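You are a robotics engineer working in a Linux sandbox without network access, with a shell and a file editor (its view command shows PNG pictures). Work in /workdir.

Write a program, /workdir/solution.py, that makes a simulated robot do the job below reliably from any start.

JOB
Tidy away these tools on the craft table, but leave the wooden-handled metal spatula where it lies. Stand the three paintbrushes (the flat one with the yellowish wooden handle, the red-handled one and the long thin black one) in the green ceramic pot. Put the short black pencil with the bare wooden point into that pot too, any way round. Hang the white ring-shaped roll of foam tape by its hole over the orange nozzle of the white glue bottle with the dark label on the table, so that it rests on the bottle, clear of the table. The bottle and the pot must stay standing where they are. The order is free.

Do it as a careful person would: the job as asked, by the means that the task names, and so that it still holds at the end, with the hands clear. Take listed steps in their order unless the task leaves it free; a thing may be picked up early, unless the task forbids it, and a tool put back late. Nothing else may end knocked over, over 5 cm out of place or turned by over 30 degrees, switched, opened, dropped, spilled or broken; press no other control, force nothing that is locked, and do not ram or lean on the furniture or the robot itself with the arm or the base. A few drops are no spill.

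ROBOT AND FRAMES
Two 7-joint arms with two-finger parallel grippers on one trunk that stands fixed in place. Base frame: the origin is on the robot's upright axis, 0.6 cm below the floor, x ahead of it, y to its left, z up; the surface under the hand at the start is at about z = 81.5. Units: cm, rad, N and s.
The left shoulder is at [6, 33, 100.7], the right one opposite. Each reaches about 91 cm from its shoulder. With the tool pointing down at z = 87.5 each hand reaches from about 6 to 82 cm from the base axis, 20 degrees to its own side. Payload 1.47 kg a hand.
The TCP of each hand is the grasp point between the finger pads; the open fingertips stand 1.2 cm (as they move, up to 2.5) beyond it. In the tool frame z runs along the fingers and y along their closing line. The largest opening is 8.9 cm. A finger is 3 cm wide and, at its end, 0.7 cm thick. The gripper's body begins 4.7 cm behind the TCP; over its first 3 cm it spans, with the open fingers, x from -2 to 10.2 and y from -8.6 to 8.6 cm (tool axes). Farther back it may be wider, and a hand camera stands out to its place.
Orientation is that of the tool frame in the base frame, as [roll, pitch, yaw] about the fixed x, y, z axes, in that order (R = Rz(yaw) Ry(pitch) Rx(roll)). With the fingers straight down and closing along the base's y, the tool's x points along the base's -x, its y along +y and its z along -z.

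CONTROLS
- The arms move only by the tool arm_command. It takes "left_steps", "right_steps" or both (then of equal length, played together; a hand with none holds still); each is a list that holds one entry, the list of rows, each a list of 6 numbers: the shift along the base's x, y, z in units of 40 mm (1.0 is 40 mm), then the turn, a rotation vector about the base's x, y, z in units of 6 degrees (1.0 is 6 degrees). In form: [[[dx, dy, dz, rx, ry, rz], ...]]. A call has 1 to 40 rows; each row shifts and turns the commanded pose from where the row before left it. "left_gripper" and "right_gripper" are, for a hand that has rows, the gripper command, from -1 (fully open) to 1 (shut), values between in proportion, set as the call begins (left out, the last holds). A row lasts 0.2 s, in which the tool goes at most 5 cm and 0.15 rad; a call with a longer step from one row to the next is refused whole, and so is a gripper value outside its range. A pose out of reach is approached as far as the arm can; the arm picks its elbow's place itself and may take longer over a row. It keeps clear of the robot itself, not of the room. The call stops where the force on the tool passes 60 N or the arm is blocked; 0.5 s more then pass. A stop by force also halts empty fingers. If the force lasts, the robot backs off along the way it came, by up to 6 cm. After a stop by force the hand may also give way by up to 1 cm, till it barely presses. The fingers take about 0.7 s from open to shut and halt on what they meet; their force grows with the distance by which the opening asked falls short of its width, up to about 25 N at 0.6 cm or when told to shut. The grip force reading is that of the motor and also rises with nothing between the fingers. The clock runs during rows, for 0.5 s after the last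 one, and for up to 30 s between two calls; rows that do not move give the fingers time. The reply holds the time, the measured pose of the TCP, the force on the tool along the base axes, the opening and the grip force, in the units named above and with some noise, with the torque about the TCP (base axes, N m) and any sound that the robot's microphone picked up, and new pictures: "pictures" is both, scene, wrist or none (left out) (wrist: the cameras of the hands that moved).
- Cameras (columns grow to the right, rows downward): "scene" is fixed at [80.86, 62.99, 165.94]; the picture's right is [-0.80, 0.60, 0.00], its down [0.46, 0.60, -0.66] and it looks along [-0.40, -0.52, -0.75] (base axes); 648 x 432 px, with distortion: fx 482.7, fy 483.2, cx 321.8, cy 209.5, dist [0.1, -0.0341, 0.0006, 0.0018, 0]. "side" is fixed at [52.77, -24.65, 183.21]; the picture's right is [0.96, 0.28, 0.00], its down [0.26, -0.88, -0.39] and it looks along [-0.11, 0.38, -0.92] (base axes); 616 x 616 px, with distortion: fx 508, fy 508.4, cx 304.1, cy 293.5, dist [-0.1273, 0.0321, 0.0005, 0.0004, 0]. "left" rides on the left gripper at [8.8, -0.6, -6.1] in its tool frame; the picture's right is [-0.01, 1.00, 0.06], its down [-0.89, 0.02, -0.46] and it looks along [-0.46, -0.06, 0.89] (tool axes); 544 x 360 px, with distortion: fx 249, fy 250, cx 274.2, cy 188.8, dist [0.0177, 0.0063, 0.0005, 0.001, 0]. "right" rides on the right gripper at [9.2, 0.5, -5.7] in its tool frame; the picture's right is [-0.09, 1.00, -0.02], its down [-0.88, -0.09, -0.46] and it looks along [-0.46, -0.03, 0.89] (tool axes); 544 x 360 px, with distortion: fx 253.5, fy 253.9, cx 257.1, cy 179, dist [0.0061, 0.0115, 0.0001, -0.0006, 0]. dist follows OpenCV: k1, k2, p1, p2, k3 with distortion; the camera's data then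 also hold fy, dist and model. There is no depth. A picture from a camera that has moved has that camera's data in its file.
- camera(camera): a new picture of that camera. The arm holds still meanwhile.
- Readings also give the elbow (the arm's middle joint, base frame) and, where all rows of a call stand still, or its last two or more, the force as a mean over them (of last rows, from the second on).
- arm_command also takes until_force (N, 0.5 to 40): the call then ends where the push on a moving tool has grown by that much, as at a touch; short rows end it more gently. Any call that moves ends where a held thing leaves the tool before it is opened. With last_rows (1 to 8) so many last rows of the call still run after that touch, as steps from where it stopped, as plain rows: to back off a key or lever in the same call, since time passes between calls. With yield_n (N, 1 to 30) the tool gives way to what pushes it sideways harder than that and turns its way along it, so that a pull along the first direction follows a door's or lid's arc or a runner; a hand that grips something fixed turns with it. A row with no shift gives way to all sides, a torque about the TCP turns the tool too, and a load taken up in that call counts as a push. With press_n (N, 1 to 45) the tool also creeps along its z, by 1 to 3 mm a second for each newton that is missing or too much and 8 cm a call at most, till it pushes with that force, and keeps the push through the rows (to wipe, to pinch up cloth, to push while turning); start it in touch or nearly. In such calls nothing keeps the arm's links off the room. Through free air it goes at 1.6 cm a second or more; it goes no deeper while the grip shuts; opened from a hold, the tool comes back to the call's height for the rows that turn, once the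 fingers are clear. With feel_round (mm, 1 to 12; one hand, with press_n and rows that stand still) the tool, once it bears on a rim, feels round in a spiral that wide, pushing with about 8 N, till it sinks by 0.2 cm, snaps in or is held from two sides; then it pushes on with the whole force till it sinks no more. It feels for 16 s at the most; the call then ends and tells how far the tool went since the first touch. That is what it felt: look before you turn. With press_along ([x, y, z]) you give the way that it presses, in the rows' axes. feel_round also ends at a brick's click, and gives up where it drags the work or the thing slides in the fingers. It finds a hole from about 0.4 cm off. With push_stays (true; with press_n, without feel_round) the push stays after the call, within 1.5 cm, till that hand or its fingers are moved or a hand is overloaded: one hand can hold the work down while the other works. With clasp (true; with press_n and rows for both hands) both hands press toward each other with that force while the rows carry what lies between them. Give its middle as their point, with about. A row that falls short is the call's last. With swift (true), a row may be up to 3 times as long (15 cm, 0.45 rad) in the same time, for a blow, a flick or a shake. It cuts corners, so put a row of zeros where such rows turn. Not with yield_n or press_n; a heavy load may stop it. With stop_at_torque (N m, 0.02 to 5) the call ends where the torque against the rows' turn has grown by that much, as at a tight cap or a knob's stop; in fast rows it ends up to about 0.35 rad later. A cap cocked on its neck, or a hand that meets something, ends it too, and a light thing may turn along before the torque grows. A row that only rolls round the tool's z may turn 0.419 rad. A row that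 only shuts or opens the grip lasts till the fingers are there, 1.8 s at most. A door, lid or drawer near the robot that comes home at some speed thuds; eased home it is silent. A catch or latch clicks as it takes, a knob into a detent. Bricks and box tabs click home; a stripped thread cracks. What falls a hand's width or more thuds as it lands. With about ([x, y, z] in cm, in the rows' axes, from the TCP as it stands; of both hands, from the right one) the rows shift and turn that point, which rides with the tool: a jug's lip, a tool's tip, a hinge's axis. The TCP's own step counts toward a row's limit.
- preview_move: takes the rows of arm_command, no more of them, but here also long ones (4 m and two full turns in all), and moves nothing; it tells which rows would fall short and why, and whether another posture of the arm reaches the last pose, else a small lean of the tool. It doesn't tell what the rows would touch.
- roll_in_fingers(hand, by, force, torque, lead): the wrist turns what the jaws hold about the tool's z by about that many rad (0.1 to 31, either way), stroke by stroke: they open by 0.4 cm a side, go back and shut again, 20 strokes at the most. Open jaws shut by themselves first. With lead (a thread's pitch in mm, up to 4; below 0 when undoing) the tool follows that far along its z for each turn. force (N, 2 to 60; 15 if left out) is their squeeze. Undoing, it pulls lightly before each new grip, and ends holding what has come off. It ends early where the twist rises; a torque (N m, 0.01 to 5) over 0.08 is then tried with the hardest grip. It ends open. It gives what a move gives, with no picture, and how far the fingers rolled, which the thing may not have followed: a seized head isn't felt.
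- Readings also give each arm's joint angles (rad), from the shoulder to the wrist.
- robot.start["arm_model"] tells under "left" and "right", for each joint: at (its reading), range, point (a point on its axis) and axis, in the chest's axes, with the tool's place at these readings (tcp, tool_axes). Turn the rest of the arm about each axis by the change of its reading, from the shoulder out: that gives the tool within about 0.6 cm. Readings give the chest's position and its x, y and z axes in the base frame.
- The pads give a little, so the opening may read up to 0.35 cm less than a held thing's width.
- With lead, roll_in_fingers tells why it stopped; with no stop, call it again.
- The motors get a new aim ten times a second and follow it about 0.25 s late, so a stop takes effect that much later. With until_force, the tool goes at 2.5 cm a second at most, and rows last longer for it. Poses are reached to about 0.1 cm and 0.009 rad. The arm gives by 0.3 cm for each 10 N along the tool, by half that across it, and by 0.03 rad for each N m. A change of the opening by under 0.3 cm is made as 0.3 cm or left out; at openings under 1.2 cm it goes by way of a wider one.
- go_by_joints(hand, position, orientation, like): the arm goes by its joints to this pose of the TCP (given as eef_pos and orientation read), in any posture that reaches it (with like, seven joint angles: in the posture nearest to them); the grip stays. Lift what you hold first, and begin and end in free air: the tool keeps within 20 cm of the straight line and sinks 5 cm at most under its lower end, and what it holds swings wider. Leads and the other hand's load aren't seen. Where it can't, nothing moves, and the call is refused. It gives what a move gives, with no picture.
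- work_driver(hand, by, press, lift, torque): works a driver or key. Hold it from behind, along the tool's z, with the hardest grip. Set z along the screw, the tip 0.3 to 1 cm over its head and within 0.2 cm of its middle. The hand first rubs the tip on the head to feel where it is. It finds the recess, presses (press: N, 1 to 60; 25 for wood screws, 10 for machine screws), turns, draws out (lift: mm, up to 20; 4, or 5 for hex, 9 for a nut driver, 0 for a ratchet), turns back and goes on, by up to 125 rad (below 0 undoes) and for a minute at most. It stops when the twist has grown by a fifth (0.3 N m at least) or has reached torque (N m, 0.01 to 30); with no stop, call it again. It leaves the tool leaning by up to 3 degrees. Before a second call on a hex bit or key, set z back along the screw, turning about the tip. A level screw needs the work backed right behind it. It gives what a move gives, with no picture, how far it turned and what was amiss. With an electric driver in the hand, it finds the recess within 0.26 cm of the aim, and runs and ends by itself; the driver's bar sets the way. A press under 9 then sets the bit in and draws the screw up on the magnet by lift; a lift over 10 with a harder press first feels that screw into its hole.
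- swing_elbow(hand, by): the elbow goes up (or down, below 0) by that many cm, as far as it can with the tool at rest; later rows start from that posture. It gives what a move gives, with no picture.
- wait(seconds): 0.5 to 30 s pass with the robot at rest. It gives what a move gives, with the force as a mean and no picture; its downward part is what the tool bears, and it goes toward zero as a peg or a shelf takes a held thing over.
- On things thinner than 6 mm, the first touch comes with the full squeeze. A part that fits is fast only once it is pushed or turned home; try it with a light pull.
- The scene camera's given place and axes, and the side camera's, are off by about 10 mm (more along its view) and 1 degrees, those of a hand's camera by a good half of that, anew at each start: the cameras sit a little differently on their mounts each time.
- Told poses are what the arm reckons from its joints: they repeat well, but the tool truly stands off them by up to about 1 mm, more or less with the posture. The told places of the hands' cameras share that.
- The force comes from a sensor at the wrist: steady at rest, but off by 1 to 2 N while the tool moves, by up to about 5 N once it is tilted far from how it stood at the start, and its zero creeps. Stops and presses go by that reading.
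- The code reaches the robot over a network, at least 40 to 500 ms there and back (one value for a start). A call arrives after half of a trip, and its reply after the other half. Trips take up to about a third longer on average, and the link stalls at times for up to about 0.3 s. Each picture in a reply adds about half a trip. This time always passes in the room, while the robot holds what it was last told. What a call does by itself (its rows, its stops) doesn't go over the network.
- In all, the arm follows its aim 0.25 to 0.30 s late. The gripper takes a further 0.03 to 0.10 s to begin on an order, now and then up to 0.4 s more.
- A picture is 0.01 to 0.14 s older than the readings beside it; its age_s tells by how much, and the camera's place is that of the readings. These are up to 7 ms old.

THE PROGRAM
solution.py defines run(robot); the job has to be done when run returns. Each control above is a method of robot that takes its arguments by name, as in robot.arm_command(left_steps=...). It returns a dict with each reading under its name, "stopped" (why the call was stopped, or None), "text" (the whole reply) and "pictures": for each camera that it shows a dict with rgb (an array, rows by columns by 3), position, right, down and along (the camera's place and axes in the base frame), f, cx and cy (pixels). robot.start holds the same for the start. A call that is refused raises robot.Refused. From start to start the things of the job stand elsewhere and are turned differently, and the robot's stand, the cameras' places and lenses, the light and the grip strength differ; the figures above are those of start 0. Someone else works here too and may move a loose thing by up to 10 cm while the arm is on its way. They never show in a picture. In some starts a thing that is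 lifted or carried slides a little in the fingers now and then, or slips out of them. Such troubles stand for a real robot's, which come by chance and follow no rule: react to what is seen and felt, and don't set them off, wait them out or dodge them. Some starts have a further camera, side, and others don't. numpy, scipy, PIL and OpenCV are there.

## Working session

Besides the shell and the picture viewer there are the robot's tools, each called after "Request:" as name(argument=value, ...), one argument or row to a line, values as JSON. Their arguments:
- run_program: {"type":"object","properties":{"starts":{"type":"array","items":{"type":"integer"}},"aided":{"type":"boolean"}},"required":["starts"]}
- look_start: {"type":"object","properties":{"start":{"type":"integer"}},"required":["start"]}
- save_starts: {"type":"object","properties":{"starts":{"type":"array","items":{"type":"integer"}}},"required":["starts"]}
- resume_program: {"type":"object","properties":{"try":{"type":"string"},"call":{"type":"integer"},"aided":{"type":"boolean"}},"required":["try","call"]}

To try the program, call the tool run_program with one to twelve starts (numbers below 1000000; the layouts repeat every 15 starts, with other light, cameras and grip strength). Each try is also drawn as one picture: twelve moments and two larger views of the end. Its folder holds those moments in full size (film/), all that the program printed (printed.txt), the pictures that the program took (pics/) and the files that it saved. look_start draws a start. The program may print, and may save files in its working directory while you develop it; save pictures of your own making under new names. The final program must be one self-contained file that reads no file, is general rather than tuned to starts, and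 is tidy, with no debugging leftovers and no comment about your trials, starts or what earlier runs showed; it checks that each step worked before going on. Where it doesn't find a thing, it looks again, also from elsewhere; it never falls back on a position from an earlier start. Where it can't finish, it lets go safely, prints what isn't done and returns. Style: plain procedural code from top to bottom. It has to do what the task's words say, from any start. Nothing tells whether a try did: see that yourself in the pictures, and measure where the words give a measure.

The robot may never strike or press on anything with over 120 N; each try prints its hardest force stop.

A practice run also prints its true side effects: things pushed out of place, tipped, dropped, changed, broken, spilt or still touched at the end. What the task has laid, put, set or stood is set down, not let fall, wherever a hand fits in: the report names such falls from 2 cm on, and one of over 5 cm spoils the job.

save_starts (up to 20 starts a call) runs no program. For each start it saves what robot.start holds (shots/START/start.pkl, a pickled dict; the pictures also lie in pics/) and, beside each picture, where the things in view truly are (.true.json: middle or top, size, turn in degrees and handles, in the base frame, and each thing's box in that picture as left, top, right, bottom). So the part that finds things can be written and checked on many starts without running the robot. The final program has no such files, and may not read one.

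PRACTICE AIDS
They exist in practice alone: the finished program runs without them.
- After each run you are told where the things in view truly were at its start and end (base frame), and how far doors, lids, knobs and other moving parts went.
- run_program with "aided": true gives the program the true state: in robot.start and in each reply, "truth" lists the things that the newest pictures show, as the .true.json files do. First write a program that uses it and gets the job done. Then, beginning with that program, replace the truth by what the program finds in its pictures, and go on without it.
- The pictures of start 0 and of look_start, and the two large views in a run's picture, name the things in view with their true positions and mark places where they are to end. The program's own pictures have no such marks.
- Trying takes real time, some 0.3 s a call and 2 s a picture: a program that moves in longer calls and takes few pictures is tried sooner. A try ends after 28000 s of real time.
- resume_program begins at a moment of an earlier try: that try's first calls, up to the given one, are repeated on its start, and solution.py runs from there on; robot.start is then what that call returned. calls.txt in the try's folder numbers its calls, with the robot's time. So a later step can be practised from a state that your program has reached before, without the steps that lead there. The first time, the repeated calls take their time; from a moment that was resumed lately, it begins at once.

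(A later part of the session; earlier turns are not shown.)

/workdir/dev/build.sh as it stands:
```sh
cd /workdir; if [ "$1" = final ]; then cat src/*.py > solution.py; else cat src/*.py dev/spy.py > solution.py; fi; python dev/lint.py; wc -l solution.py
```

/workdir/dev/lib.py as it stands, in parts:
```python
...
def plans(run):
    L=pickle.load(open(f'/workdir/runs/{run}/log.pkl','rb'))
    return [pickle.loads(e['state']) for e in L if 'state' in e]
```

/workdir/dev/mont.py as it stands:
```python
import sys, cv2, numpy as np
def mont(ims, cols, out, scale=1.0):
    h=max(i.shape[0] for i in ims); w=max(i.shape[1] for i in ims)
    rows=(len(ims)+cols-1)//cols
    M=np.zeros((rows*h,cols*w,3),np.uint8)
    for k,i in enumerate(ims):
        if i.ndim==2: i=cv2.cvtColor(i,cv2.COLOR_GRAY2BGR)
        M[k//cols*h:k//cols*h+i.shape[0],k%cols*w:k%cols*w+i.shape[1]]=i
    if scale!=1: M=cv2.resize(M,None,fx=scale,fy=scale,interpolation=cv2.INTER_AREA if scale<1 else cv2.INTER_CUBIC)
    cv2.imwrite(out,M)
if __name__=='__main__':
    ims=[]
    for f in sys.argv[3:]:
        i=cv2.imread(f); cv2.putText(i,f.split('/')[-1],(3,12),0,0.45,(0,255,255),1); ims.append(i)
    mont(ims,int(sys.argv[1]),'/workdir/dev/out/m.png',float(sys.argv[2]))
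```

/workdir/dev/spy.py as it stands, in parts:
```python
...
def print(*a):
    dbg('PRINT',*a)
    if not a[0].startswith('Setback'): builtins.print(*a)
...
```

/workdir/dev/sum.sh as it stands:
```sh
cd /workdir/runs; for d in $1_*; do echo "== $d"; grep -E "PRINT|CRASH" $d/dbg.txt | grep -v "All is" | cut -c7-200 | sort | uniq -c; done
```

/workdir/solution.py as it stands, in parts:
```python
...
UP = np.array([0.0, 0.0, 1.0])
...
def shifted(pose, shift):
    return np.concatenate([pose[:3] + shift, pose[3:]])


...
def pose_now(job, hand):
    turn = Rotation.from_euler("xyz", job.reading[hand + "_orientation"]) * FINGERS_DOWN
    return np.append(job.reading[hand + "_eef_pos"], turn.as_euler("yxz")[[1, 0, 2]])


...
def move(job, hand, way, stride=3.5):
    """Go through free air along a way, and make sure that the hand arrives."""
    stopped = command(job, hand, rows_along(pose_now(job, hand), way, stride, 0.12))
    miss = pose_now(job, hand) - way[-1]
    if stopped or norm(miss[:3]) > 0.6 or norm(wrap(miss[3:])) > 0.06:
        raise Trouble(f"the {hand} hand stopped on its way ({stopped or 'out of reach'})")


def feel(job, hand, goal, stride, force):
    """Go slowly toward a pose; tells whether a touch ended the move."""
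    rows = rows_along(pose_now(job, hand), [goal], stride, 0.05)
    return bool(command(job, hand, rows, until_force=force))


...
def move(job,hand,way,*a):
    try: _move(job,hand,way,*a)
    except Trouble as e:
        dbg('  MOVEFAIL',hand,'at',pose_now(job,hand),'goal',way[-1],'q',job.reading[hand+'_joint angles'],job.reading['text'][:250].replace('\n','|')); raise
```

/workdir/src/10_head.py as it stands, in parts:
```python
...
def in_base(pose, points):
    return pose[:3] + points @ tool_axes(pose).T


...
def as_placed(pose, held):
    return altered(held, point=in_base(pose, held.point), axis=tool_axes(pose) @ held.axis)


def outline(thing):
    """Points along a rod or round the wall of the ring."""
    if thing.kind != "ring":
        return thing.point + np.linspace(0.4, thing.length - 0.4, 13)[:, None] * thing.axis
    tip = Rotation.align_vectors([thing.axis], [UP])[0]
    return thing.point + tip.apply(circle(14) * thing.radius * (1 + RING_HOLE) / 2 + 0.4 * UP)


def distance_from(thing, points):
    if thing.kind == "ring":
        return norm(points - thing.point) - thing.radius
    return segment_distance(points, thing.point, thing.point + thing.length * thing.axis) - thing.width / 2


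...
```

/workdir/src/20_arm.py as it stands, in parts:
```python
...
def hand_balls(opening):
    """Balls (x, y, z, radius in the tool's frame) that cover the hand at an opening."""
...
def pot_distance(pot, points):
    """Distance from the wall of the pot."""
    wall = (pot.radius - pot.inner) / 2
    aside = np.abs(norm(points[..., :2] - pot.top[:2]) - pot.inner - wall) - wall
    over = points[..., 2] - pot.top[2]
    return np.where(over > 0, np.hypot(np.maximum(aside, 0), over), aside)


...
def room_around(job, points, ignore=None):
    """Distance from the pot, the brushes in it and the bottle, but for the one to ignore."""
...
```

```bash
cd /workdir && sh dev/sum.sh 021; cat runs/021_start148/dbg.txt | cut -c1-220 | head -150; cat dev/spy.py
```

```text
== 021_start140
== 021_start141
      1 Setback with the foam tape: a finger met something above the table.
== 021_start142
== 021_start143
      1 Setback with the foam tape: a finger met something above the table.
== 021_start144
== 021_start145
      1 Setback with the foam tape: a finger met something above the table.
== 021_start146
== 021_start147
== 021_start148
      1 Setback with the flat brush: it did not go all the way down.
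      1 Setback with the foam tape: it seems to have moved.
== 021_start149
== 021_start150
== 021_start151
CAL 74.31 [-0.01 -0.62 -0.71 -0.01 -0.   -0.01] [0. 0. 0. 0. 0. 0.]
CAL 73.9 [ 0.6   0.23  0.03 -0.01 -0.01 -0.01] [ 0.17 -0.08 -0.09 -0.01  0.    0.  ]
 pot (array([38.43, -4.05, 82.87]), 3.41, 0.96)
 bottle [54.62 34.92 90.17]
 found survey red ('red', array([ 44.56, -16.5 ,  74.45]), -39, 0.88, 0.0) [0.88] 
 found survey flat ('flat', array([ 63.81, -13.81,  74.35]), -76, 0.84, 0.0) [0.84] 
 found survey fine ('fine', array([67.28,  6.74, 74.2 ]), 20, 0.93, 0.0) [0.93] 
 found survey pencil ('pencil', array([51.01, -3.78, 74.25]), 162, 0.87, 0.0) [0.87] 
 found survey ring ('ring', array([49.71, 16.05, 73.9 ]), 0, 1.0, 3.72) [1.0] 
SURVEYED [] T 61.3
PLAN ring ('left', 'bottle', array([49.71, 16.05, 75.91,  0.  ,  0.  ,  0.  ]), 0.0, 0.7, 8.4) cpu 1.83 T 85.7
  grip ring hover 8.43 8.41 0.0
  hover ring hover ring ('ring', array([49.64, 16.04, 73.9 ]), 0, 1.21, 3.73) [0.96] 0.09
  feel ring down False [-0.05 -0.04  0.05] [ 0.  -0.2  0.2]
  feel ring down True [-0.09 -0.06  0.52] [ 0.3 -0.4  0.5]
  ring_shows ring down 0.48
PRINT Setback with the foam tape: it seems to have moved.
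PLAN ring ('left', 'bottle', array([49.64, 16.04, 75.9 ,  0.  ,  0.  ,  0.39]), 1.0, 1.6, 8.5) cpu 1.72 T 110.2
  grip ring hover 8.46 8.41 0.1
  hover ring hover ring ('ring', array([57.88, 11.76, 73.9 ]), 0, 0.96, 3.71) [0.96] 9.31
PLAN ring ('left', 'bottle', array([57.88, 11.76, 75.91,  0.  ,  0.  ,  0.  ]), 0.0, 0.7, 8.4) cpu 1.42 T 120.5
  grip ring hover 8.41 8.41 0.0
  hover ring hover ring ('ring', array([57.77, 11.91, 73.9 ]), 0, 1.21, 3.72) [0.96] 0.21
  feel ring down False [ 0.01  0.04 -0.07] [ 0.2 -0.3  0.2]
  feel ring down True [ 0.04 -0.    0.5 ] [ 0.2 -0.4  0.5]
  ring_shows ring down 1.0
  grip ring down 6.31 6.53 5.6
  hold ring down 6.53 5.6
  ring_shows ring down 1.0
  hold ring over 6.47 4.7
  ring_shows ring over 1.0
  feel ring over True [0.01 0.02 0.38] [ 0.2 -0.2  0. ]
  grip ring over 9.36 8.87 0.0
  ring_shows ring after 1.0
  ring_shows ring after 1.0
  INPLACE ring True pot [38.43 -4.05 82.87]
PLAN pencil ('left', 'table', array([47.44, -2.62, 76.6 ,  0.  ,  0.25, -0.31]), 1.3, 2.7, 1.8) cpu 3.92 T 161.8
  grip pencil hover 1.8 1.77 0.0
  hover pencil hover pencil ('pencil', array([51.05, -3.82, 74.25]), 161, 0.82, 0.0) [0.57] 0.12
  feel pencil down False [ 0.   -0.04 -0.05] [ 0.  -0.4  0.1]
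  feel pencil down True [ 0.01 -0.06  0.53] [ 0.1 -0.2  0.6]
  change pencil down 0.0
  grip pencil down 0.0 0.67 27.2
  hold pencil down 0.67 27.2
  hold pencil over 0.67 27.5
  feel pencil over True [ 0.02 -0.05  0.39] [ 0.3 -0.6  0.6]
  grip pencil over 1.72 1.68 0.0
PLAN pencil ('right', 'pot', array([53.99,  5.64, 76.32,  0.  ,  0.  ,  1.58]), 0.0, 3.9, 1.8) cpu 2.84 T 201.1
  grip pencil hover 1.8 1.8 0.1
  hover pencil hover pencil ('pencil', array([53.9 , -2.39, 74.25]), 89, 1.17, 0.0) [0.92] 0.14
  feel pencil down False [0.02 0.07 0.05] [ 0.1 -0.1  0.4]
  feel pencil down True [-0.01  0.07  0.51] [-0.5  0.   0.9]
  change pencil down 0.0
  grip pencil down 0.0 0.64 27.7
  hold pencil down 0.64 27.7
  hold pencil over 0.64 27.6
  feel pencil over False [-0.05 -0.01 -0.06] [-0.3  0.2  0.1]
  hold pencil over 0.64 27.4
  grip pencil over 1.69 1.68 0.0
  standing pencil 0.37
  INPLACE pencil True pot [38.37 -4.03 82.87]
PLAN red ('right', 'pot', array([ 52.59, -22.9 ,  76.32,   0.  ,   0.  ,  -0.67]), 0.0, 0.9, 2.2) cpu 1.02 T 250.9
  grip red hover 2.2 2.2 0.0
  hover red hover red ('red', array([ 44.49, -16.4 ,  74.45]), -39, 0.96, 0.0) [0.71] 0.12
  feel red down False [-0.07 -0.02 -0.06] [-0.2  0.   0.3]
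  feel red down True [-0.02 -0.03  0.5 ] [-0.5 -0.1  0.4]
  change red down 0.0
  grip red down 0.0 1.04 28.5
  hold red down 1.04 28.5
  hold red over 1.04 28.0
  feel red over False [-0.14  0.1  -0.2 ] [-0.2 -0.5  0.8]
  hold red over 1.04 27.6
  grip red over 2.15 2.15 0.1
  standing red 0.65
  INPLACE red True pot [38.38 -4.01 82.87]
PLAN flat ('right', 'pot', array([ 66.62, -24.94,  76.7 ,   0.  ,  -0.5 ,   1.82]), 1.5, 4.9, 2.0) cpu 7.98 T 295.9
  grip flat hover 2.0 2.15 0.2
  hover flat hover flat ('flat', array([ 63.89, -13.85,  74.35]), -76, 1.08, 0.0) [0.83] 0.09
  feel flat down False [ 0.03  0.01 -0.02] [-0.4  0.3  0.4]
  feel flat down True [0.02 0.   0.54] [-0.4  0.2  0.6]
  change flat down 0.0
  grip flat down 0.0 0.84 27.4
  hold flat down 0.84 27.4
  hold flat over 0.84 27.5
  feel flat over True [ 0.19 -0.19  1.97] [-0.5  0.   1.3]
PRINT Setback with the flat brush: it did not go all the way down.
  BACK right [38.63 -1.92 88.38  0.    0.9   2.1 ] 0.84 6 T 337.8
  feel back False [-0.04  0.02  0.12] [-0.3  0.   0.1]
  grip back 1.92 1.97 0.1
 pot (array([38.5 , -1.  , 82.83]), 3.5, 0.73)
 bottle [54.6  34.96 90.37]
 found again1 red None [0.19] 
 found again1 flat ('flat', array([ 63.75, -13.95,  74.35]), -76, 0.82, 0.0) [0.82] 
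 found again1 fine ('fine', array([67.33,  6.76, 74.2 ]), 20, 0.94, 0.0) [0.94] 
 found again1 pencil None [0.67] 
 found again1 ring None [0.24] 
SURVEYED [] T 417.4
PLAN flat ('right', 'pot', array([ 66.29, -23.86,  76.32,   0.  ,   0.  ,  -1.32]), 1.3, 3.6, 2.0) cpu 3.2 T 431.5
  grip flat hover 2.0 1.97 0.0
  hover flat hover flat ('flat', array([ 63.78, -13.99,  74.35]), -76, 1.13, 0.0) [0.88] 0.07
  feel flat down False [-0.06 -0.01  0.06] [-0.5  0.   0.5]
  feel flat down True [ 0.02 -0.01  0.5 ] [-0.9 -0.3  1. ]
  change flat down 0.0
  grip flat down 0.0 0.84 27.6
  hold flat down 0.84 27.6
  hold flat over 0.84 27.5
  feel flat over False [0.14 0.09 0.04] [-0.6 -0.4  0.9]
  hold flat over 0.84 28.0
  grip flat over 1.92 1.97 0.0
  standing flat 0.04
  standing red 0.28
  INPLACE flat False pot [38.5  -1.09 82.83]
 found flat after flat None [0.15] 
PLAN fine ('left', 'pot', array([78.38, 10.75, 76.6 ,  0.  , -0.25,  0.35]), 1.7, 6.9, 1.7) cpu 6.51 T 477.7
  grip fine hover 1.7 1.68 0.1
  hover fine hover fine ('fine', array([67.26,  6.7 , 74.2 ]), 20, 1.12, 0.0) [0.87] 0.09
  feel fine down False [ 0.02 -0.05 -0.08] [-0.1 -0.3 -0.2]
  feel fine down True [-0.01  0.02  0.5 ] [-0.1  0.  -0.1]
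  change fine down 0.0
  grip fine down 0.0 0.61 27.1
  hold fine down 0.61 27.1
  hold fine over 0.61 26.7
  feel fine over False [-0.11  0.17  0.04] [ 0.   0.3 -0.2]
  hold fine over 0.61 27.3
  grip fine over 1.65 1.68 0.1
  standing fine 0.27
  standing red 0.27
  standing flat 0.08
  INPLACE fine False pot [38.6  -0.7  82.83]
 found fine after fine None [0.15] 
 pot (array([38.69, -1.  , 82.95]), 3.43, 0.47)
 bottle [54.56 34.93 90.44]
 found again2 red None [0.17] 
 found again2 flat None [0.19] 
 found again2 fine None [0.22] 
 found again2 pencil None [0.24] 
 found again2 ring None [0.25] 
SURVEYED [] T 599.1
PRINT All is put away.


# ======== debug wrappers (dev only)
import pickle, time, builtins, traceback
LOG=[]; J=[None]; TAG=['start']
np.set_printoptions(precision=2,suppress=True,linewidth=200,legacy='1.25')
def dbg(*a):
    with open('dbg.txt','a') as f: builtins.print(*[round(float(x),2) if isinstance(x,(float,np.floating)) else x for x in a],file=f)
def print(*a):
    dbg('PRINT',*a)
    if not a[0].startswith('Setback'): builtins.print(*a)
def spy(name,after=None,before=None):
    f=globals()[name]
    def g(*a,**k):
        if before: before(*a,**k)
        t=time.process_time(); r=f(*a,**k); spy.dt=time.process_time()-t
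        if after: after(r,*a,**k)
        return r
    globals()[name]=g
def tag(s): TAG[0]=s
def sh(t): return None if not t else (t.kind,t.point,round(float(np.degrees(bearing(t.axis)))),round(float(t.likeness),2),round(float(getattr(t,'radius',0)),2))
def _view(r,job,hand,p):
    p={**p,'rgb':cv2.imencode('.png',p['rgb'])[1]}
    LOG.append(dict(tag=TAG[0],pictures={hand:p},truth=None,reading={k:v for k,v in job.reading.items() if k not in('pictures','truth','arm_model')}))
spy('make_view',_view)
spy('calibrate',lambda r,job,v:dbg('CAL',job.table,job.mounts['left'],job.mounts['right']))
spy('survey',lambda r,job:dbg('SURVEYED',job.missed,'T',job.reading['t']),lambda job:tag('survey' if not job.surveys else f'again{job.surveys}'))
spy('find_pot',lambda r,*a:dbg(' pot',r and (r.top,round(r.radius,2),round(float(r.likeness),2))))
spy('find_bottle',lambda r,*a:dbg(' bottle',r and r.top))
def _cands(name):
    f=globals()[name]
    def g(*a):
        r=list(f(*a)); _cands.last=sorted((round(float(t.likeness),2) for t in r),reverse=True)[:1]; return r
    globals()[name]=g
_cands('rod_candidates'); _cands('ring_candidates')
spy('find_lying',lambda r,job,c,k,least,e=None:dbg(' found' if not e else '  hover',TAG[0],k,sh(r),_cands.last,round(displacement(r,e),2) if r and e else ''))
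for n in('ring_plan','rod_plan'): spy(n,lambda p,job,t:(tag(t.kind+' hover'),dbg('PLAN',t.kind,p and (p.hand,p.target,p.grasp,round(p.cost,1),round(p.total,1),round(p.held.loose,1)),'cpu',spy.dt,'T',job.reading['t']),LOG.append(dict(tag='plan '+t.kind,pictures={},truth=None,state=pickle.dumps((altered(job,robot=None,reading=None),t,p))))))
spy('pick_up',None,lambda job,p,*a:tag(p.held.kind+' down'))
spy('carry',None,lambda job,p,*a:tag(p.held.kind+' over'))
spy('seen_in_place',lambda r,job,h,t:dbg('  INPLACE',t.kind,bool(r),'pot',job.pot.top))
spy('look_down_on',None,lambda job,h,k:tag(k+' after'))
spy('find_standing',lambda r,*a:dbg('  standing',r.kind,r.likeness))
spy('ring_shows',lambda r,*a:dbg('  ring_shows',TAG[0],r))
spy('change_along',lambda r,*a:dbg('  change',TAG[0],r))
spy('feel',lambda r,job,h,g,*a:dbg('  feel',TAG[0],bool(job.reading['stopped']),(pose_now(job,h)-g)[:3],np.array(job.reading[h+'_wrist_force'])))
spy('set_opening',lambda r,job,h,o:dbg('  grip',TAG[0],float(o),opening_now(job,h),job.reading[h+'_gripper_force']))
spy('check_hold',None,lambda job,p:dbg('  hold',TAG[0],opening_now(job,p.hand),job.reading[p.hand+'_gripper_force']))
spy('back_off',None,lambda job,h:(tag('back'),job.way_back[h] and dbg('  BACK',h,pose_now(job,h),opening_now(job,h),len(job.way_back[h]),'T',job.reading['t'])))
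_run=run
def run(robot):
    LOG.append(dict(tag='start',pictures={},truth=None,reading={k:v for k,v in robot.start.items() if k not in('pictures','truth')}))
    try: _run(robot)
    except Exception: dbg('CRASH',traceback.format_exc()); raise
    finally: pickle.dump(LOG,open('log.pkl','wb'))
_move=move
def move(job,hand,way,*a):
    try: _move(job,hand,way,*a)
    except Trouble as e:
        dbg('  MOVEFAIL',hand,'at',pose_now(job,hand),'goal',way[-1],'q',job.reading[hand+'_joint angles'],job.reading['text'][:250].replace('\n','|')); raise
```

View /workdir/runs/021_start148/film.png

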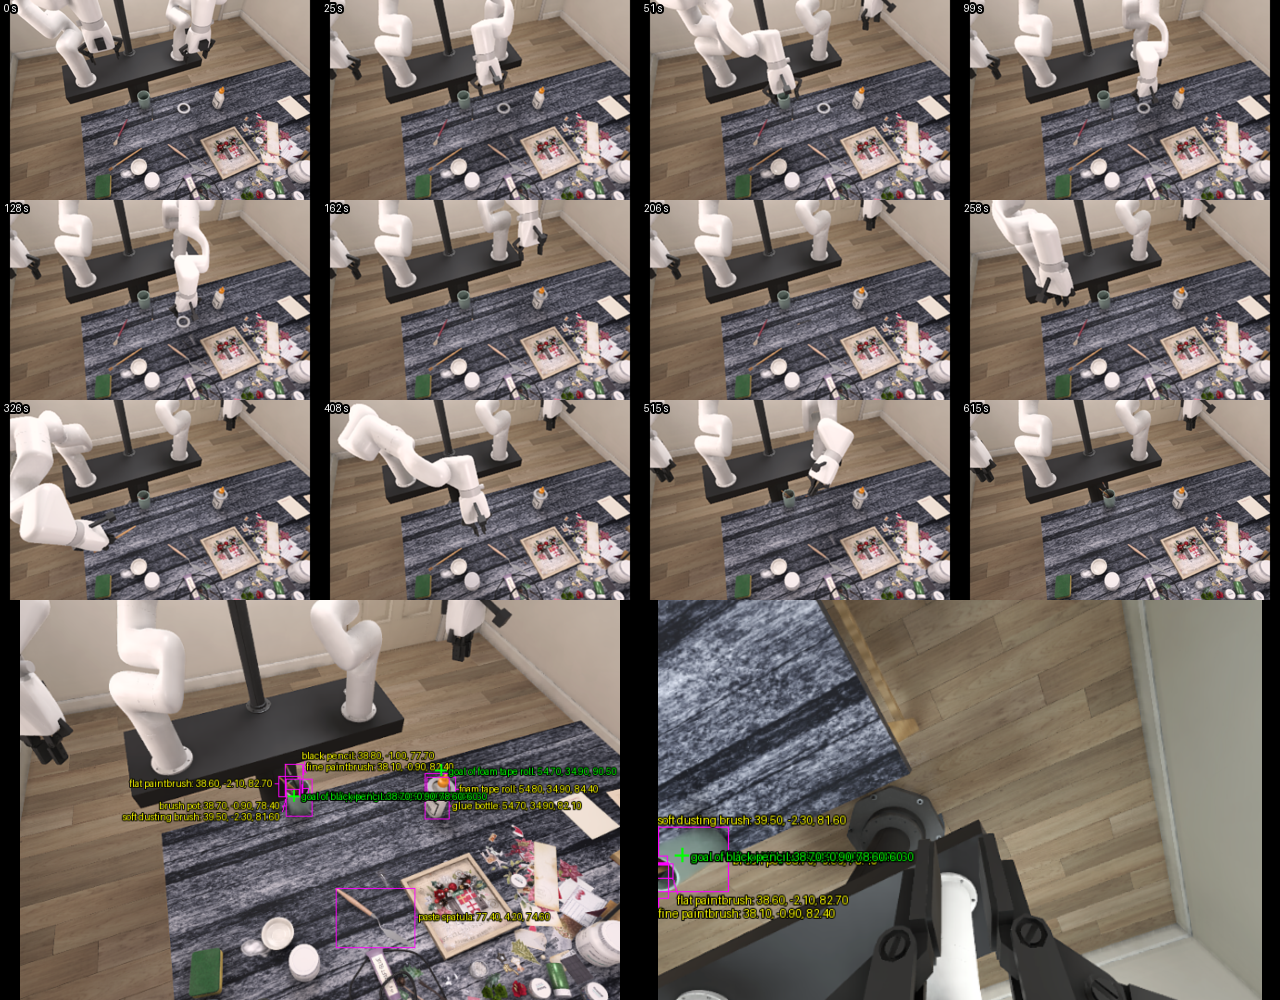

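```bash
cd /workdir && cat dev/lib.py | head -80; ls runs/021_start148/ runs/021_start148/film | head -40; grep -n "" runs/021_start148/calls.txt | sed -n 150,185p | cut -c1-200
```

```text
import glob,pickle,os,sys,time
sys.path.insert(0,'/workdir/dev')
for f in sorted(glob.glob('/workdir/src/*.py')): exec(compile(open(f).read(),f,'exec'))
from mont import mont
np.set_printoptions(precision=2,suppress=True,linewidth=160)
TNAMES={'flat':'flat paintbrush','red':'soft dusting brush','fine':'fine paintbrush','pencil':'black pencil','ring':'foam tape roll'}
RUNS=[f.split('/')[-2] for f in sorted(glob.glob('/workdir/runs/0*/log.pkl')) if '007'<=f.split('/')[-2][:3]]
def true_thing(TR,k):
    t=TR[TNAMES[k]]; u=heading(np.radians(t['yaw'])); L=t['size'][0]
    if k=='ring': return Record(kind=k,point=np.array(t['centre'][:2]+[t['foot_top_z'][0]]),axis=UP,radius=L/2,inner=L/2*0.655,width=L/2*0.345)
    if k=='pencil': u=-u
    return Record(kind=k,point=np.array(t['centre'])-u*L/2,axis=u,length=L,width=t['size'][2])
def load(run):
    L=pickle.load(open(f'/workdir/runs/{run}/log.pkl','rb'))
    TR={}; views=[]; c=f'/workdir/dev/out/cal_{run}.pkl'
    mounts=pickle.load(open(c,'rb'))[1] if os.path.exists(c) else dict(left=np.zeros(6),right=np.zeros(6))
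    for e in L:
        TR={**TR,**{t['name']:t for t in e['truth'] or []}}
        for n,p in e['pictures'].items():
            if n in SIDE and e['tag']!='start':
                if p['rgb'].ndim<3: p['rgb']=cv2.imdecode(p['rgb'],1)
                v=make_view(Record(reading=e['reading'],mounts=mounts,table_tones=dict(left=0,right=0)),n,p); v.tag=e['tag']; v.truth=TR; v.reading=e['reading']; views.append(v)
                j=Record(reading=e['reading']); v.pose=pose_now(j,n); v.opening=opening_now(j,n)
    st=L[0]['reading']
    job=Record(table=min(st[h+'_eef_pos'][2] for h in SIDE)-32,reading=st,true_table=TR and TR['brush pot']['foot_top_z'][0])
    c=f'/workdir/dev/out/cal_{run}.pkl'
    if not os.path.exists(c):
        g=job.table; t=time.time(); calibrate(job,[v for v in views if v.tag=='survey']); print(run,round(g,1),round(job.table,2),job.true_table,round(time.time()-t,1),len([v for v in views if v.tag=='survey']))
        pickle.dump((job.table,job.mounts),open(c,'wb'))
    job.table,job.mounts=pickle.load(open(c,'rb'))
    for v in views: mounted(v,job.mounts[v.hand])
    job.survey=[v for v in views if v.tag=='survey']
    job.table_tones=dict(left=0,right=0); balance(job,job.survey)
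    for v in views:
        if v.tag!='survey': v.tones-=job.table_tones[v.hand]*v.tones[...,3:]
    return job,views
def paint(t):
    l,a,b=np.moveaxis(np.nan_to_num(t[...,:3],nan=-1),-1,0); g=l+(b-a)/3
    return np.ascontiguousarray(np.clip(np.exp(np.stack([g-b,g,g+a],-1))*80-8,0,255).astype(np.uint8))
def true_targets(job,TR):
    t=TR['brush pot']; job.pot=Record(top=np.array(t['centre'][:2]+[t['foot_top_z'][1]]),radius=t['size'][0]/2,inner=t['size'][0]/2*0.87)
    t=TR['glue bottle']; job.bottle=Record(top=np.array(t['centre'][:2]+[t['foot_top_z'][1]]))
def plans(run):
    L=pickle.load(open(f'/workdir/runs/{run}/log.pkl','rb'))
    return [pickle.loads(e['state']) for e in L if 'state' in e]
runs/021_start148/:
calls.txt
dbg.txt
film
film.png
log.pkl
pics
printed.txt
solution.py

runs/021_start148/film:
00_0s.png
01_25s.png
02_51s.png
03_99s.png
04_128s.png
05_162s.png
06_206s.png
07_258s.png
08_326s.png
09_408s.png
10_515s.png
11_615s.png
150:150 275.2 s arm_command
151:151 277.9 s arm_command
152:152 279.6 s arm_command
153:153 286.8 s arm_command
154:154 288.9 s arm_command
155:155 290.4 s arm_command
156:156 292.3 s arm_command
157:157 294.1 s go_by_joints
158:158 294.3 s camera
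159:159 295.9 s arm_command
160:160 296.1 s camera
161:161 308.9 s go_by_joints
162:162 310.8 s arm_command
163:163 310.9 s camera
164:164 313.2 s arm_command
165:165 313.3 s camera
166:166 314.2 s preview_move
167:167 315.3 s arm_command
168:168 318.0 s arm_command
169:169 320.5 s arm_command
170:170 320.6 s camera
171:171 323.1 s arm_command
172:172 324.6 s arm_command
173:173 326.3 s arm_command
174:174 328.3 s arm_command
175:175 330.2 s arm_command
176:176 331.5 s arm_command
177:177 337.8 s arm_command
178:178 344.7 s arm_command
179:179 351.0 s arm_command
180:180 353.1 s arm_command
181:181 354.8 s arm_command
182:182 356.6 s arm_command
183:183 359.5 s go_by_joints
184:184 361.0 s go_by_joints
185:185 361.3 s camera
```

```bash
cd /workdir/dev && cat > v30.py <<'E'
from lib import *
import sys
for job,t,p in plans(sys.argv[1]):
    if t.kind!=sys.argv[2]: continue
    print('pot',job.pot, job.table)
    for k,b in job.placed.items(): print(k,b.point,b.axis)
    print(p.hand,p.grasp); print(np.array(p.way)); print(p.down,p.away)
    h=as_placed(p.down,p.held); print('held',p.held.point,p.held.axis,'placed',h.point,h.axis, 'mouth',as_placed(p.way[-1],p.held).point)
    balls=hand_balls(p.held.loose)
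    for s in np.linspace(0,1,8):
        pose=p.way[-1]+(p.down-p.way[-1])*s
        c=in_base(pose,balls[:,:3]); d=pot_distance(job.pot,c)-balls[:,3]; d2=room_around(job,c,'pot')-balls[:,3]
        hh=as_placed(pose,p.held)
        print(pose[:3],round(d.min(),2),balls[d.argmin()],round(d2.min(),2),balls[d2.argmin()],[round(distance_from(o,outline(hh)).min(),2) for o in job.placed.values()], [round(float(distance_from(o,hh.point)),2) for o in job.placed.values()])
E
python3 v30.py 021_start148 flat
```

```text
pot namespace(top=array([38.38, -4.01, 82.87]), radius=np.float64(3.412566558014714), inner=np.float64(2.9689329054728013), likeness=np.float64(0.9636756350421747)) 73.89840879504929
ring [54.62 34.92 84.48] [0. 0. 1.]
pencil [38.48 -1.64 74.5 ] [-0.05 -0.57  0.82]
red [35.96 -2.1  74.5 ] [ 0.41 -0.35  0.84]
right [ 66.62 -24.94  76.7    0.    -0.5    1.82]
[[ 66.62 -24.94  85.7    0.    -0.5    1.82]
 [ 66.62 -24.94  99.7    0.    -0.5    1.82]
 [ 52.77 -14.1  101.7    0.     0.2    1.96]
 [ 38.92  -3.27 103.7    0.     0.9    2.09]
 [ 38.92  -3.27  97.08   0.     0.9    2.09]]
[38.44 -1.73 86.41  0.    0.9   2.09] [36.09  2.35 91.14  0.    0.9   2.09]
held [ 8.95 -0.    7.57] [-0.88 -0.   -0.48] placed [38.63 -2.05 74.7 ] [ 0.08 -0.15  0.99] mouth [39.1  -3.59 85.37]
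[38.92 -3.27 97.08] 11.54 [ 9.   0.  -7.2  2.7] 6.96 [1.1  1.35 2.05 0.5 ] [np.float64(37.87), np.float64(4.86), np.float64(2.83)] [37.82, 4.58, 2.68]
[38.85 -3.05 95.56] 10.08 [1.1  1.35 2.05 0.5 ] 5.91 [1.1  1.35 2.05 0.5 ] [np.float64(37.68), np.float64(3.87), np.float64(2.23)] [37.64, 3.67, 2.09]
[38.78 -2.83 94.03] 8.55 [1.1  1.35 2.05 0.5 ] 5.05 [1.1  1.35 2.05 0.5 ] [np.float64(37.53), np.float64(3.15), np.float64(1.68)] [37.51, 2.97, 1.56]
[38.71 -2.61 92.51] 7.03 [1.1  1.35 2.05 0.5 ] 4.3 [0.   1.35 2.05 0.5 ] [np.float64(37.45), np.float64(2.45), np.float64(1.22)] [37.44, 2.27, 1.13]
[38.64 -2.39 90.98] 5.51 [1.1  1.35 2.05 0.5 ] 3.56 [-1.1   1.35  2.05  0.5 ] [np.float64(37.43), np.float64(1.76), np.float64(0.95)] [37.43, 1.57, 0.91]
[38.58 -2.17 89.46] 3.98 [1.1  1.35 2.05 0.5 ] 3.01 [-1.1   1.35  2.05  0.5 ] [np.float64(37.41), np.float64(1.06), np.float64(0.95)] [37.48, 0.88, 0.99]
[38.51 -1.95 87.93] 2.45 [1.1  1.35 2.05 0.5 ] 2.5 [-1.1   1.35  2.05  0.5 ] [np.float64(37.39), np.float64(0.38), np.float64(0.96)] [37.58, 0.2, 1.32]
[38.44 -1.73 86.41] 0.93 [1.1  1.35 2.05 0.5 ] 1.9 [-1.1  -1.35  2.05  0.5 ] [np.float64(37.37), np.float64(-0.13), np.float64(0.98)] [37.75, -0.07, 1.81]
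pot namespace(top=array([38.5 , -1.  , 82.83]), radius=np.float64(3.49719862418252), inner=np.float64(3.042562803038792), likeness=np.float64(0.7325550503889091)) 73.89840879504929
ring [54.62 34.92 84.48] [0. 0. 1.]
pencil [38.48 -1.64 74.5 ] [-0.05 -0.57  0.82]
red [35.96 -2.1  74.5 ] [ 0.41 -0.35  0.84]
right [ 66.29 -23.86  76.32   0.     0.    -1.32]
[[ 66.29 -23.86  85.32   0.     0.    -1.32]
 [ 66.29 -23.86  99.32   0.     0.    -1.32]
 [ 52.75 -13.05 101.32   0.    -0.62  -1.18]
 [ 39.22  -2.25 103.32   0.    -1.24  -1.05]
 [ 39.22  -2.25  95.65   0.    -1.24  -1.05]]
[38.2  -0.48 85.02  0.   -1.24 -1.05] [35.36  4.43 87.96  0.   -1.24 -1.05]
held [-10.23   0.     1.98] [ 1. -0.  0.] placed [37.48  0.77 74.7 ] [ 0.16 -0.28  0.95] mouth [38.5  -1.   85.33]
[39.22 -2.25 95.65] 10.62 [-1.1  -1.35  2.05  0.5 ] 6.28 [-1.1  -1.35  2.05  0.5 ] [np.float64(35.76), np.float64(6.49), np.float64(4.99)] [35.67, 6.36, 4.92]
[39.07 -2.   94.13] 9.1 [-1.1  -1.35  2.05  0.5 ] 5.39 [-1.1  -1.35  2.05  0.5 ] [np.float64(35.57), np.float64(5.82), np.float64(4.51)] [35.5, 5.69, 4.45]
[38.93 -1.75 92.61] 7.58 [-1.1  -1.35  2.05  0.5 ] 4.77 [-1.1  -1.35  2.05  0.5 ] [np.float64(35.44), np.float64(5.15), np.float64(4.06)] [35.39, 5.03, 4.0]
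[38.78 -1.49 91.09] 6.08 [-1.1  -1.35  2.05  0.5 ] 4.23 [-1.1   1.35  2.05  0.5 ] [np.float64(35.37), np.float64(4.5), np.float64(3.65)] [35.33, 4.38, 3.6]
[38.64 -1.24 89.57] 4.59 [-1.1  -1.35  2.05  0.5 ] 3.65 [-1.1   1.35  2.05  0.5 ] [np.float64(35.37), np.float64(3.85), np.float64(3.29)] [35.34, 3.74, 3.25]
[38.49 -0.99 88.06] 3.15 [-1.1  -1.35  2.05  0.5 ] 3.07 [-1.1   1.35  2.05  0.5 ] [np.float64(35.42), np.float64(3.23), np.float64(2.99)] [35.41, 3.12, 2.97]
[38.34 -0.73 86.54] 1.83 [-1.1  -1.35  2.05  0.5 ] 2.5 [-1.1   1.35  2.05  0.5 ] [np.float64(35.54), np.float64(2.63), np.float64(2.78)] [35.54, 2.53, 2.78]
[38.2  -0.48 85.02] 0.95 [-1.1  -1.35  2.05  0.5 ] 1.94 [-1.1   1.35  2.05  0.5 ] [np.float64(35.67), np.float64(2.2), np.float64(2.64)] [35.74, 2.27, 2.7]
```

```bash
cd /workdir/dev && cat show.py; python3 show.py 2 1.2 "021_start148:(pencil|red) after"
```

```text
import sys,pickle,cv2,numpy as np,re
from mont import mont
# show.py COLS SCALE run:regex[:cam] ...
ims=[]
for a in sys.argv[3:]:
    run,pat,*cam=a.split(':')
    L=pickle.load(open(f'/workdir/runs/{run}/log.pkl','rb'))
    for e in L:
        if re.search(pat,e['tag']):
            for n,p in e['pictures'].items():
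                if cam and not re.search(cam[0],n): continue
                im=(p['rgb'] if p['rgb'].ndim==3 else cv2.imdecode(p['rgb'],1))[...,::-1].copy(); cv2.putText(im,run[4:]+' '+e['tag'],(3,12),0,0.45,(0,255,255),1); ims.append(im)
mont(ims,int(sys.argv[1]),'/workdir/dev/out/m.png',float(sys.argv[2]))
```

View /workdir/dev/out/m.png

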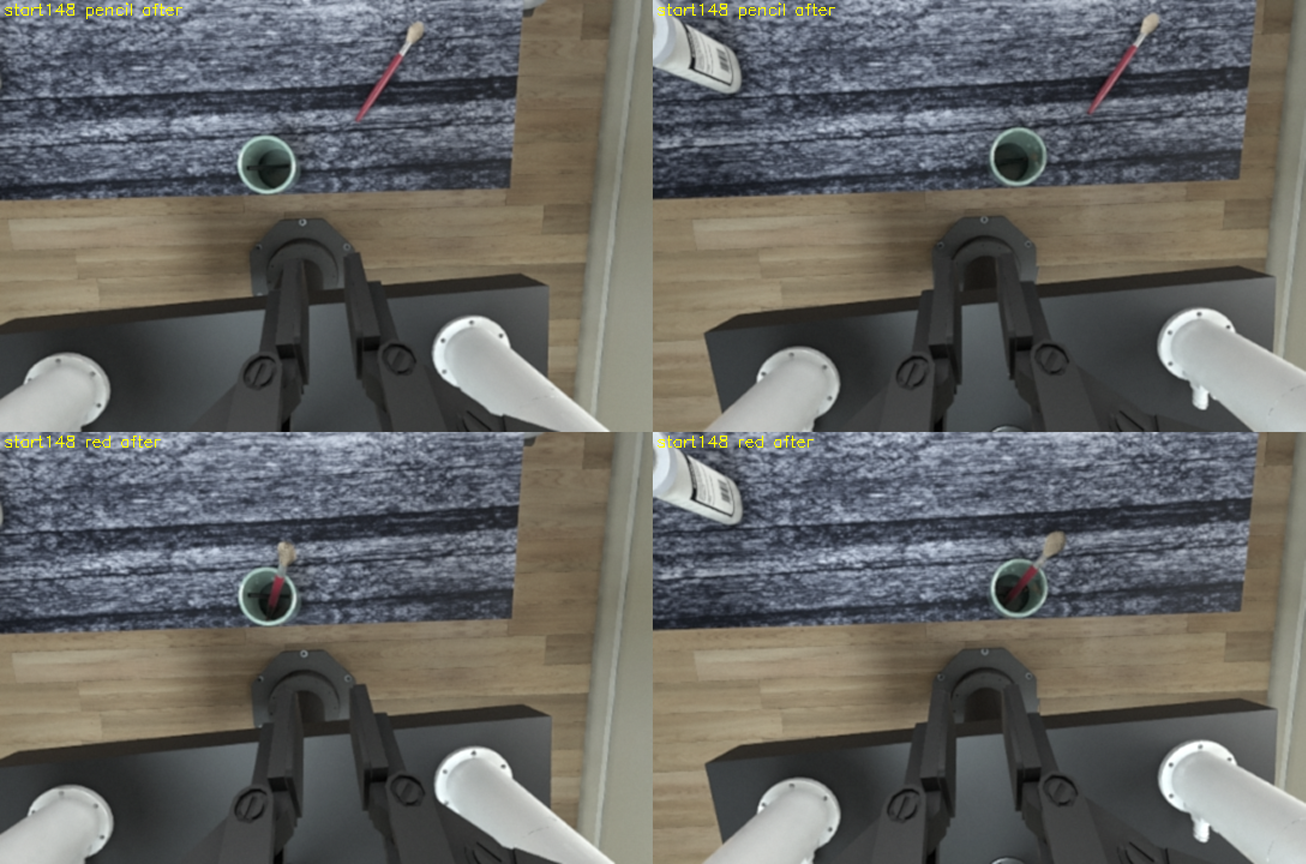

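```bash
cd /workdir && cat src/*.py > solution.py && cat >> solution.py <<'E'

def run(robot):
    np.set_printoptions(precision=2,suppress=True)
    job=Record(robot=robot,reading=robot.start,way_back={})
    def show():
        r=robot.camera(camera='right'); r2=robot.camera(camera='scene')
        T={t['name']:t for t in (r2.get('truth') or [])+(r.get('truth') or [])}
        print(pose_now(job,'right')[:3], job.reading['right_wrist_force'],[(n[:6],T[n]['centre']) for n in ('brush pot','flat paintbrush','black pencil') if n in T])
    show()
    a=pose_now(job,'right'); b=np.array([38.44,-1.73,86.41,0,0.9,2.094])
    for s in (0.25,0.4,0.55,0.7,0.82):
        feel(job,'right',a+(b-a)*s,0.35,3.0); show()
    move(job,'right',[a]); show()
    move(job,'right',[shifted(a,6.6*UP)]); show()
E
```

```text
(no output)
```

Request:
resume_program(
  try="021_start148",
  call=176,
  aided=true,
)

```text
start 148: the program ran to its end; ended at 347 s after 23 calls; force stops 0; side effects: brush flat is still touched; picture: runs/022_start148/film.png
truly, at the start (base frame, cm): paste spatula middle [77.4, 4.2, 74.6], turned -150.0 degrees; flat paintbrush middle [66.2, -22.8, 74.3], turned -76.0 degrees; brush pot middle [38.5, -4.0, 78.4], turned 168.0 degrees; soft dusting brush middle [51.0, -21.5, 74.4], turned -39.0 degrees; fine paintbrush middle [75.3, 9.6, 74.2], turned 20.0 degrees; black pencil middle [47.1, -2.4, 74.2], turned -19.0 degrees; foam tape roll middle [49.8, 16.0, 74.3], turned 31.0 degrees; glue bottle middle [54.7, 34.9, 82.1], turned 180.0 degrees; clear wrapper middle [69.4, 11.8, 74.4], its own corners [[66.6, 13.4, 73.9], [66.6, 10.6, 73.9], [72.2, 11.8, 73.9], [72.6, 12.3, 74.2]], 69% lying open
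truly, at the end (base frame, cm): paste spatula middle [77.4, 4.2, 74.6], turned -150.0 degrees; flat paintbrush middle [40.0, -5.0, 100.8], turned -58.0 degrees; brush pot middle [39.0, -1.8, 78.4], turned 168.0 degrees; soft dusting brush middle [40.0, -2.9, 81.5], turned -40.0 degrees; fine paintbrush middle [75.3, 9.6, 74.2], turned 20.0 degrees; black pencil middle [39.5, -1.9, 77.8], turned -83.0 degrees; foam tape roll middle [54.8, 34.9, 84.4], turned 31.0 degrees; glue bottle middle [54.7, 34.9, 82.1], turned 180.0 degrees; clear wrapper middle [69.4, 11.8, 74.4], its own corners [[66.6, 13.4, 73.9], [66.6, 10.6, 73.9], [72.2, 11.8, 73.9], [72.6, 12.3, 74.2]], 69% lying open
[38.88 -3.22 96.97] [-0.3, -0.3, 0.9] [('brush ', [38.5, -4.0, 78.4]), ('flat p', [39.9, -5.1, 94.2]), ('black ', [39.0, -4.2, 77.8])]
[38.82 -2.86 94.37] [-0.4, -0.1, 0.8] [('brush ', [38.5, -4.0, 78.4]), ('flat p', [39.9, -4.7, 91.6]), ('black ', [39.0, -4.2, 77.8])]
[38.7  -2.58 92.8 ] [-0.4, -0.3, 0.9] [('brush ', [38.5, -4.0, 78.4]), ('flat p', [39.7, -4.4, 90.0]), ('black ', [39.0, -4.2, 77.8])]
[38.61 -2.42 91.13] [-0.6, -0.3, 1.2] [('brush ', [38.6, -3.7, 78.4]), ('flat p', [39.7, -4.2, 88.4]), ('black ', [39.0, -3.8, 77.7])]
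[38.6  -2.11 89.58] [-0.5, -0.3, 0.9] [('brush ', [38.9, -2.1, 78.4]), ('flat p', [39.7, -3.9, 86.8]), ('black ', [39.1, -2.1, 77.7])]
[38.54 -1.99 88.24] [-0.2, -0.2, 0.8] [('brush ', [39.0, -1.8, 78.4]), ('flat p', [39.6, -3.8, 85.6]), ('black ', [39.3, -1.9, 77.7])]
[38.85 -3.29 97.05] [-0.5, -0.2, 0.7] [('brush ', [39.0, -1.8, 78.4]), ('flat p', [39.9, -5.1, 94.3]), ('black ', [39.5, -1.9, 77.8])]
[ 38.9   -3.22 103.57] [-0.3, -0.6, 0.8] [('brush ', [39.0, -1.8, 78.4]), ('flat p', [39.9, -5.0, 100.8]), ('black ', [39.5, -1.9, 77.8])]
```

```bash
cd /workdir && sh dev/build.sh; for s in 141 143 145; do echo == $s; sed -n '/PLAN ring/,/INPLACE ring/p' runs/021_start$s/dbg.txt | cut -c1-200 | head -14; done; sed -n '/PLAN pencil/,$p' runs/021_start145/dbg.txt | grep -E "PLAN|standing|INPL|over [TF]|found"
```

```text
1431 solution.py
== 141
PLAN ring ('left', 'bottle', array([40.01,  7.28, 75.56,  0.  ,  0.  ,  0.  ]), 0.0, 0.6, 8.1) cpu 1.34 T 83.4
  grip ring hover 8.07 8.08 0.1
  hover ring hover ring ('ring', array([39.95,  7.23, 73.47]), 0, 1.23, 3.52) [0.98] 0.1
  feel ring down False [0.04 0.02 0.03] [-0.6  0.   1.6]
  feel ring down True [ 0.09 -0.04  1.19] [-0.2  0.1  2. ]
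PRINT Setback with the foam tape: a finger met something above the table.
PLAN ring ('left', 'bottle', array([39.95,  7.23, 75.57,  0.  ,  0.  ,  0.39]), 1.0, 1.6, 8.0) cpu 1.28 T 103.5
  grip ring hover 8.03 8.08 0.0
  hover ring hover ring ('ring', array([36.21,  2.16, 73.47]), 0, 0.99, 3.55) [0.99] 6.33
PLAN ring ('left', 'bottle', array([36.21,  2.16, 75.55,  0.  ,  0.  ,  0.  ]), 0.0, 0.6, 8.1) cpu 1.3 T 112.3
  grip ring hover 8.1 8.08 0.1
  hover ring hover ring ('ring', array([36.21,  2.26, 73.47]), 0, 1.24, 3.54) [0.99] 0.11
  feel ring down False [ 0.05  0.07 -0.01] [ 0.  -0.2  0. ]
  feel ring down True [0.06 0.05 0.48] [ 0.2 -0.3  0.1]
== 143
PLAN ring ('left', 'bottle', array([40.14,  4.44, 83.74,  0.  ,  0.  ,  0.39]), 0.0, 1.2, 8.9) cpu 1.63 T 93.9
  grip ring hover 8.89 8.88 0.1
  hover ring hover ring ('ring', array([40.1 ,  4.43, 81.88]), 0, 1.21, 4.05) [0.96] 0.06
  feel ring down False [-0.13 -0.08  0.1 ] [ 0.9 -0.1  1.9]
  feel ring down True [-0.17 -0.06  1.25] [-0.4  0.2  1.8]
PRINT Setback with the foam tape: a finger met something above the table.
PLAN ring ('left', 'bottle', array([40.1 ,  4.43, 83.72,  0.  ,  0.  ,  0.79]), 1.0, 2.2, 8.9) cpu 1.5 T 115.8
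  grip ring hover 8.89 8.88 0.1
  hover ring hover ring ('ring', array([39.15, 12.3 , 81.88]), 0, 0.96, 4.04) [0.96] 7.94
PLAN ring ('left', 'bottle', array([39.15, 12.3 , 83.73,  0.  ,  0.  ,  0.  ]), 0.0, 1.1, 8.9) cpu 1.77 T 126.2
  grip ring hover 8.89 8.88 0.1
  hover ring hover ring ('ring', array([39.13, 12.26, 81.88]), 0, 1.17, 4.06) [0.92] 0.05
  feel ring down False [-0.01  0.06 -0.02] [ 0.3 -0.4 -0.2]
  feel ring down True [0.05 0.02 0.49] [-0.1 -0.5  0. ]
== 145
PLAN ring ('left', 'bottle', array([40.94,  1.71, 75.08,  0.  ,  0.  ,  0.39]), 0.0, 0.6, 8.4) cpu 1.7 T 94.7
  grip ring hover 8.44 8.47 0.1
  hover ring hover ring ('ring', array([40.89,  1.56, 73.07]), 0, 1.07, 3.75) [0.82] 0.18
  feel ring down False [-0.   -0.13  0.1 ] [-0.1 -0.2  0.1]
  feel ring down True [-0.   -0.12  1.28] [-0.2  0.4  0.7]
PRINT Setback with the foam tape: a finger met something above the table.
PLAN ring ('left', 'bottle', array([40.89,  1.56, 75.07,  0.  ,  0.  ,  0.79]), 1.0, 1.6, 8.5) cpu 1.87 T 118.8
  grip ring hover 8.51 8.47 0.0
  hover ring hover ring ('ring', array([43.76,  7.57, 73.07]), 0, 0.78, 3.72) [0.78] 6.69
PLAN ring ('left', 'bottle', array([43.76,  7.57, 75.08,  0.  ,  0.  ,  0.  ]), 0.0, 0.6, 8.4) cpu 1.46 T 129.9
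  grip ring hover 8.43 8.47 0.1
  hover ring hover ring ('ring', array([43.68,  7.63, 73.07]), 0, 0.78, 3.77) [0.53] 0.15
  feel ring down False [ 0.05 -0.02  0.01] [0.1 0.2 0.2]
  feel ring down True [ 0.15 -0.09  0.69] [-0.7  0.7  5.1]
PLAN pencil ('left', 'pot', array([ 37.32, -12.6 ,  75.5 ,   0.  ,   0.  ,  -2.53]), 0.0, 3.9, 1.8) cpu 1.52 T 175.1
  feel pencil over False [-0.15 -0.03  0.01] [-0.9 -0.3  0.1]
  standing pencil 0.46
  INPLACE pencil True pot [54.68 -1.69 82.07]
PLAN red ('right', 'pot', array([ 63.61, -17.21,  75.5 ,   0.  ,   0.  ,   2.03]), 0.0, 1.4, 2.2) cpu 0.74 T 223.4
  feel red over False [-0.    0.06 -0.2 ] [ 2.1 -3.9 -1.1]
  standing red 0.71
  INPLACE red True pot [54.62 -1.61 82.07]
PLAN flat ('right', 'pot', array([ 44.5 , -22.4 ,  75.5 ,   0.  ,   0.  ,   0.42]), 0.5, 6.5, 2.0) cpu 13.4 T 273.9
  feel flat over False [ 0.06 -0.06  0.04] [ 2.6 -5.2 -0.7]
  standing flat 0.07
  standing red 0.2
  INPLACE flat False pot [54.87 -1.62 82.07]
 found flat after flat None [0.22] 
PLAN fine ('left', 'table', array([68.81, 12.69, 75.5 ,  0.  ,  0.  ,  0.42]), 0.7, 1.9, 1.7) cpu 18.34 T 332.2
  feel fine over True [-0.01 -0.08  0.41] [-0.4 -0.3  0.6]
PLAN fine ('right', 'pot', array([ 56.96, -18.1 ,  75.5 ,   0.  ,   0.  ,  -0.  ]), 0.0, 5.9, 1.7) cpu 13.45 T 396.1
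  feel fine over False [0.07 0.01 0.07] [1.  0.6 0.4]
  standing fine 0.68
  standing red 0.16
  standing flat 0.23
  INPLACE fine True pot [54.8  -1.54 82.07]
 found again1 red None [0.17] 
 found again1 flat None [0.16] 
 found again1 fine None [0.25] 
 found again1 pencil None [0.33] 
 found again1 ring None [0.49] 
```

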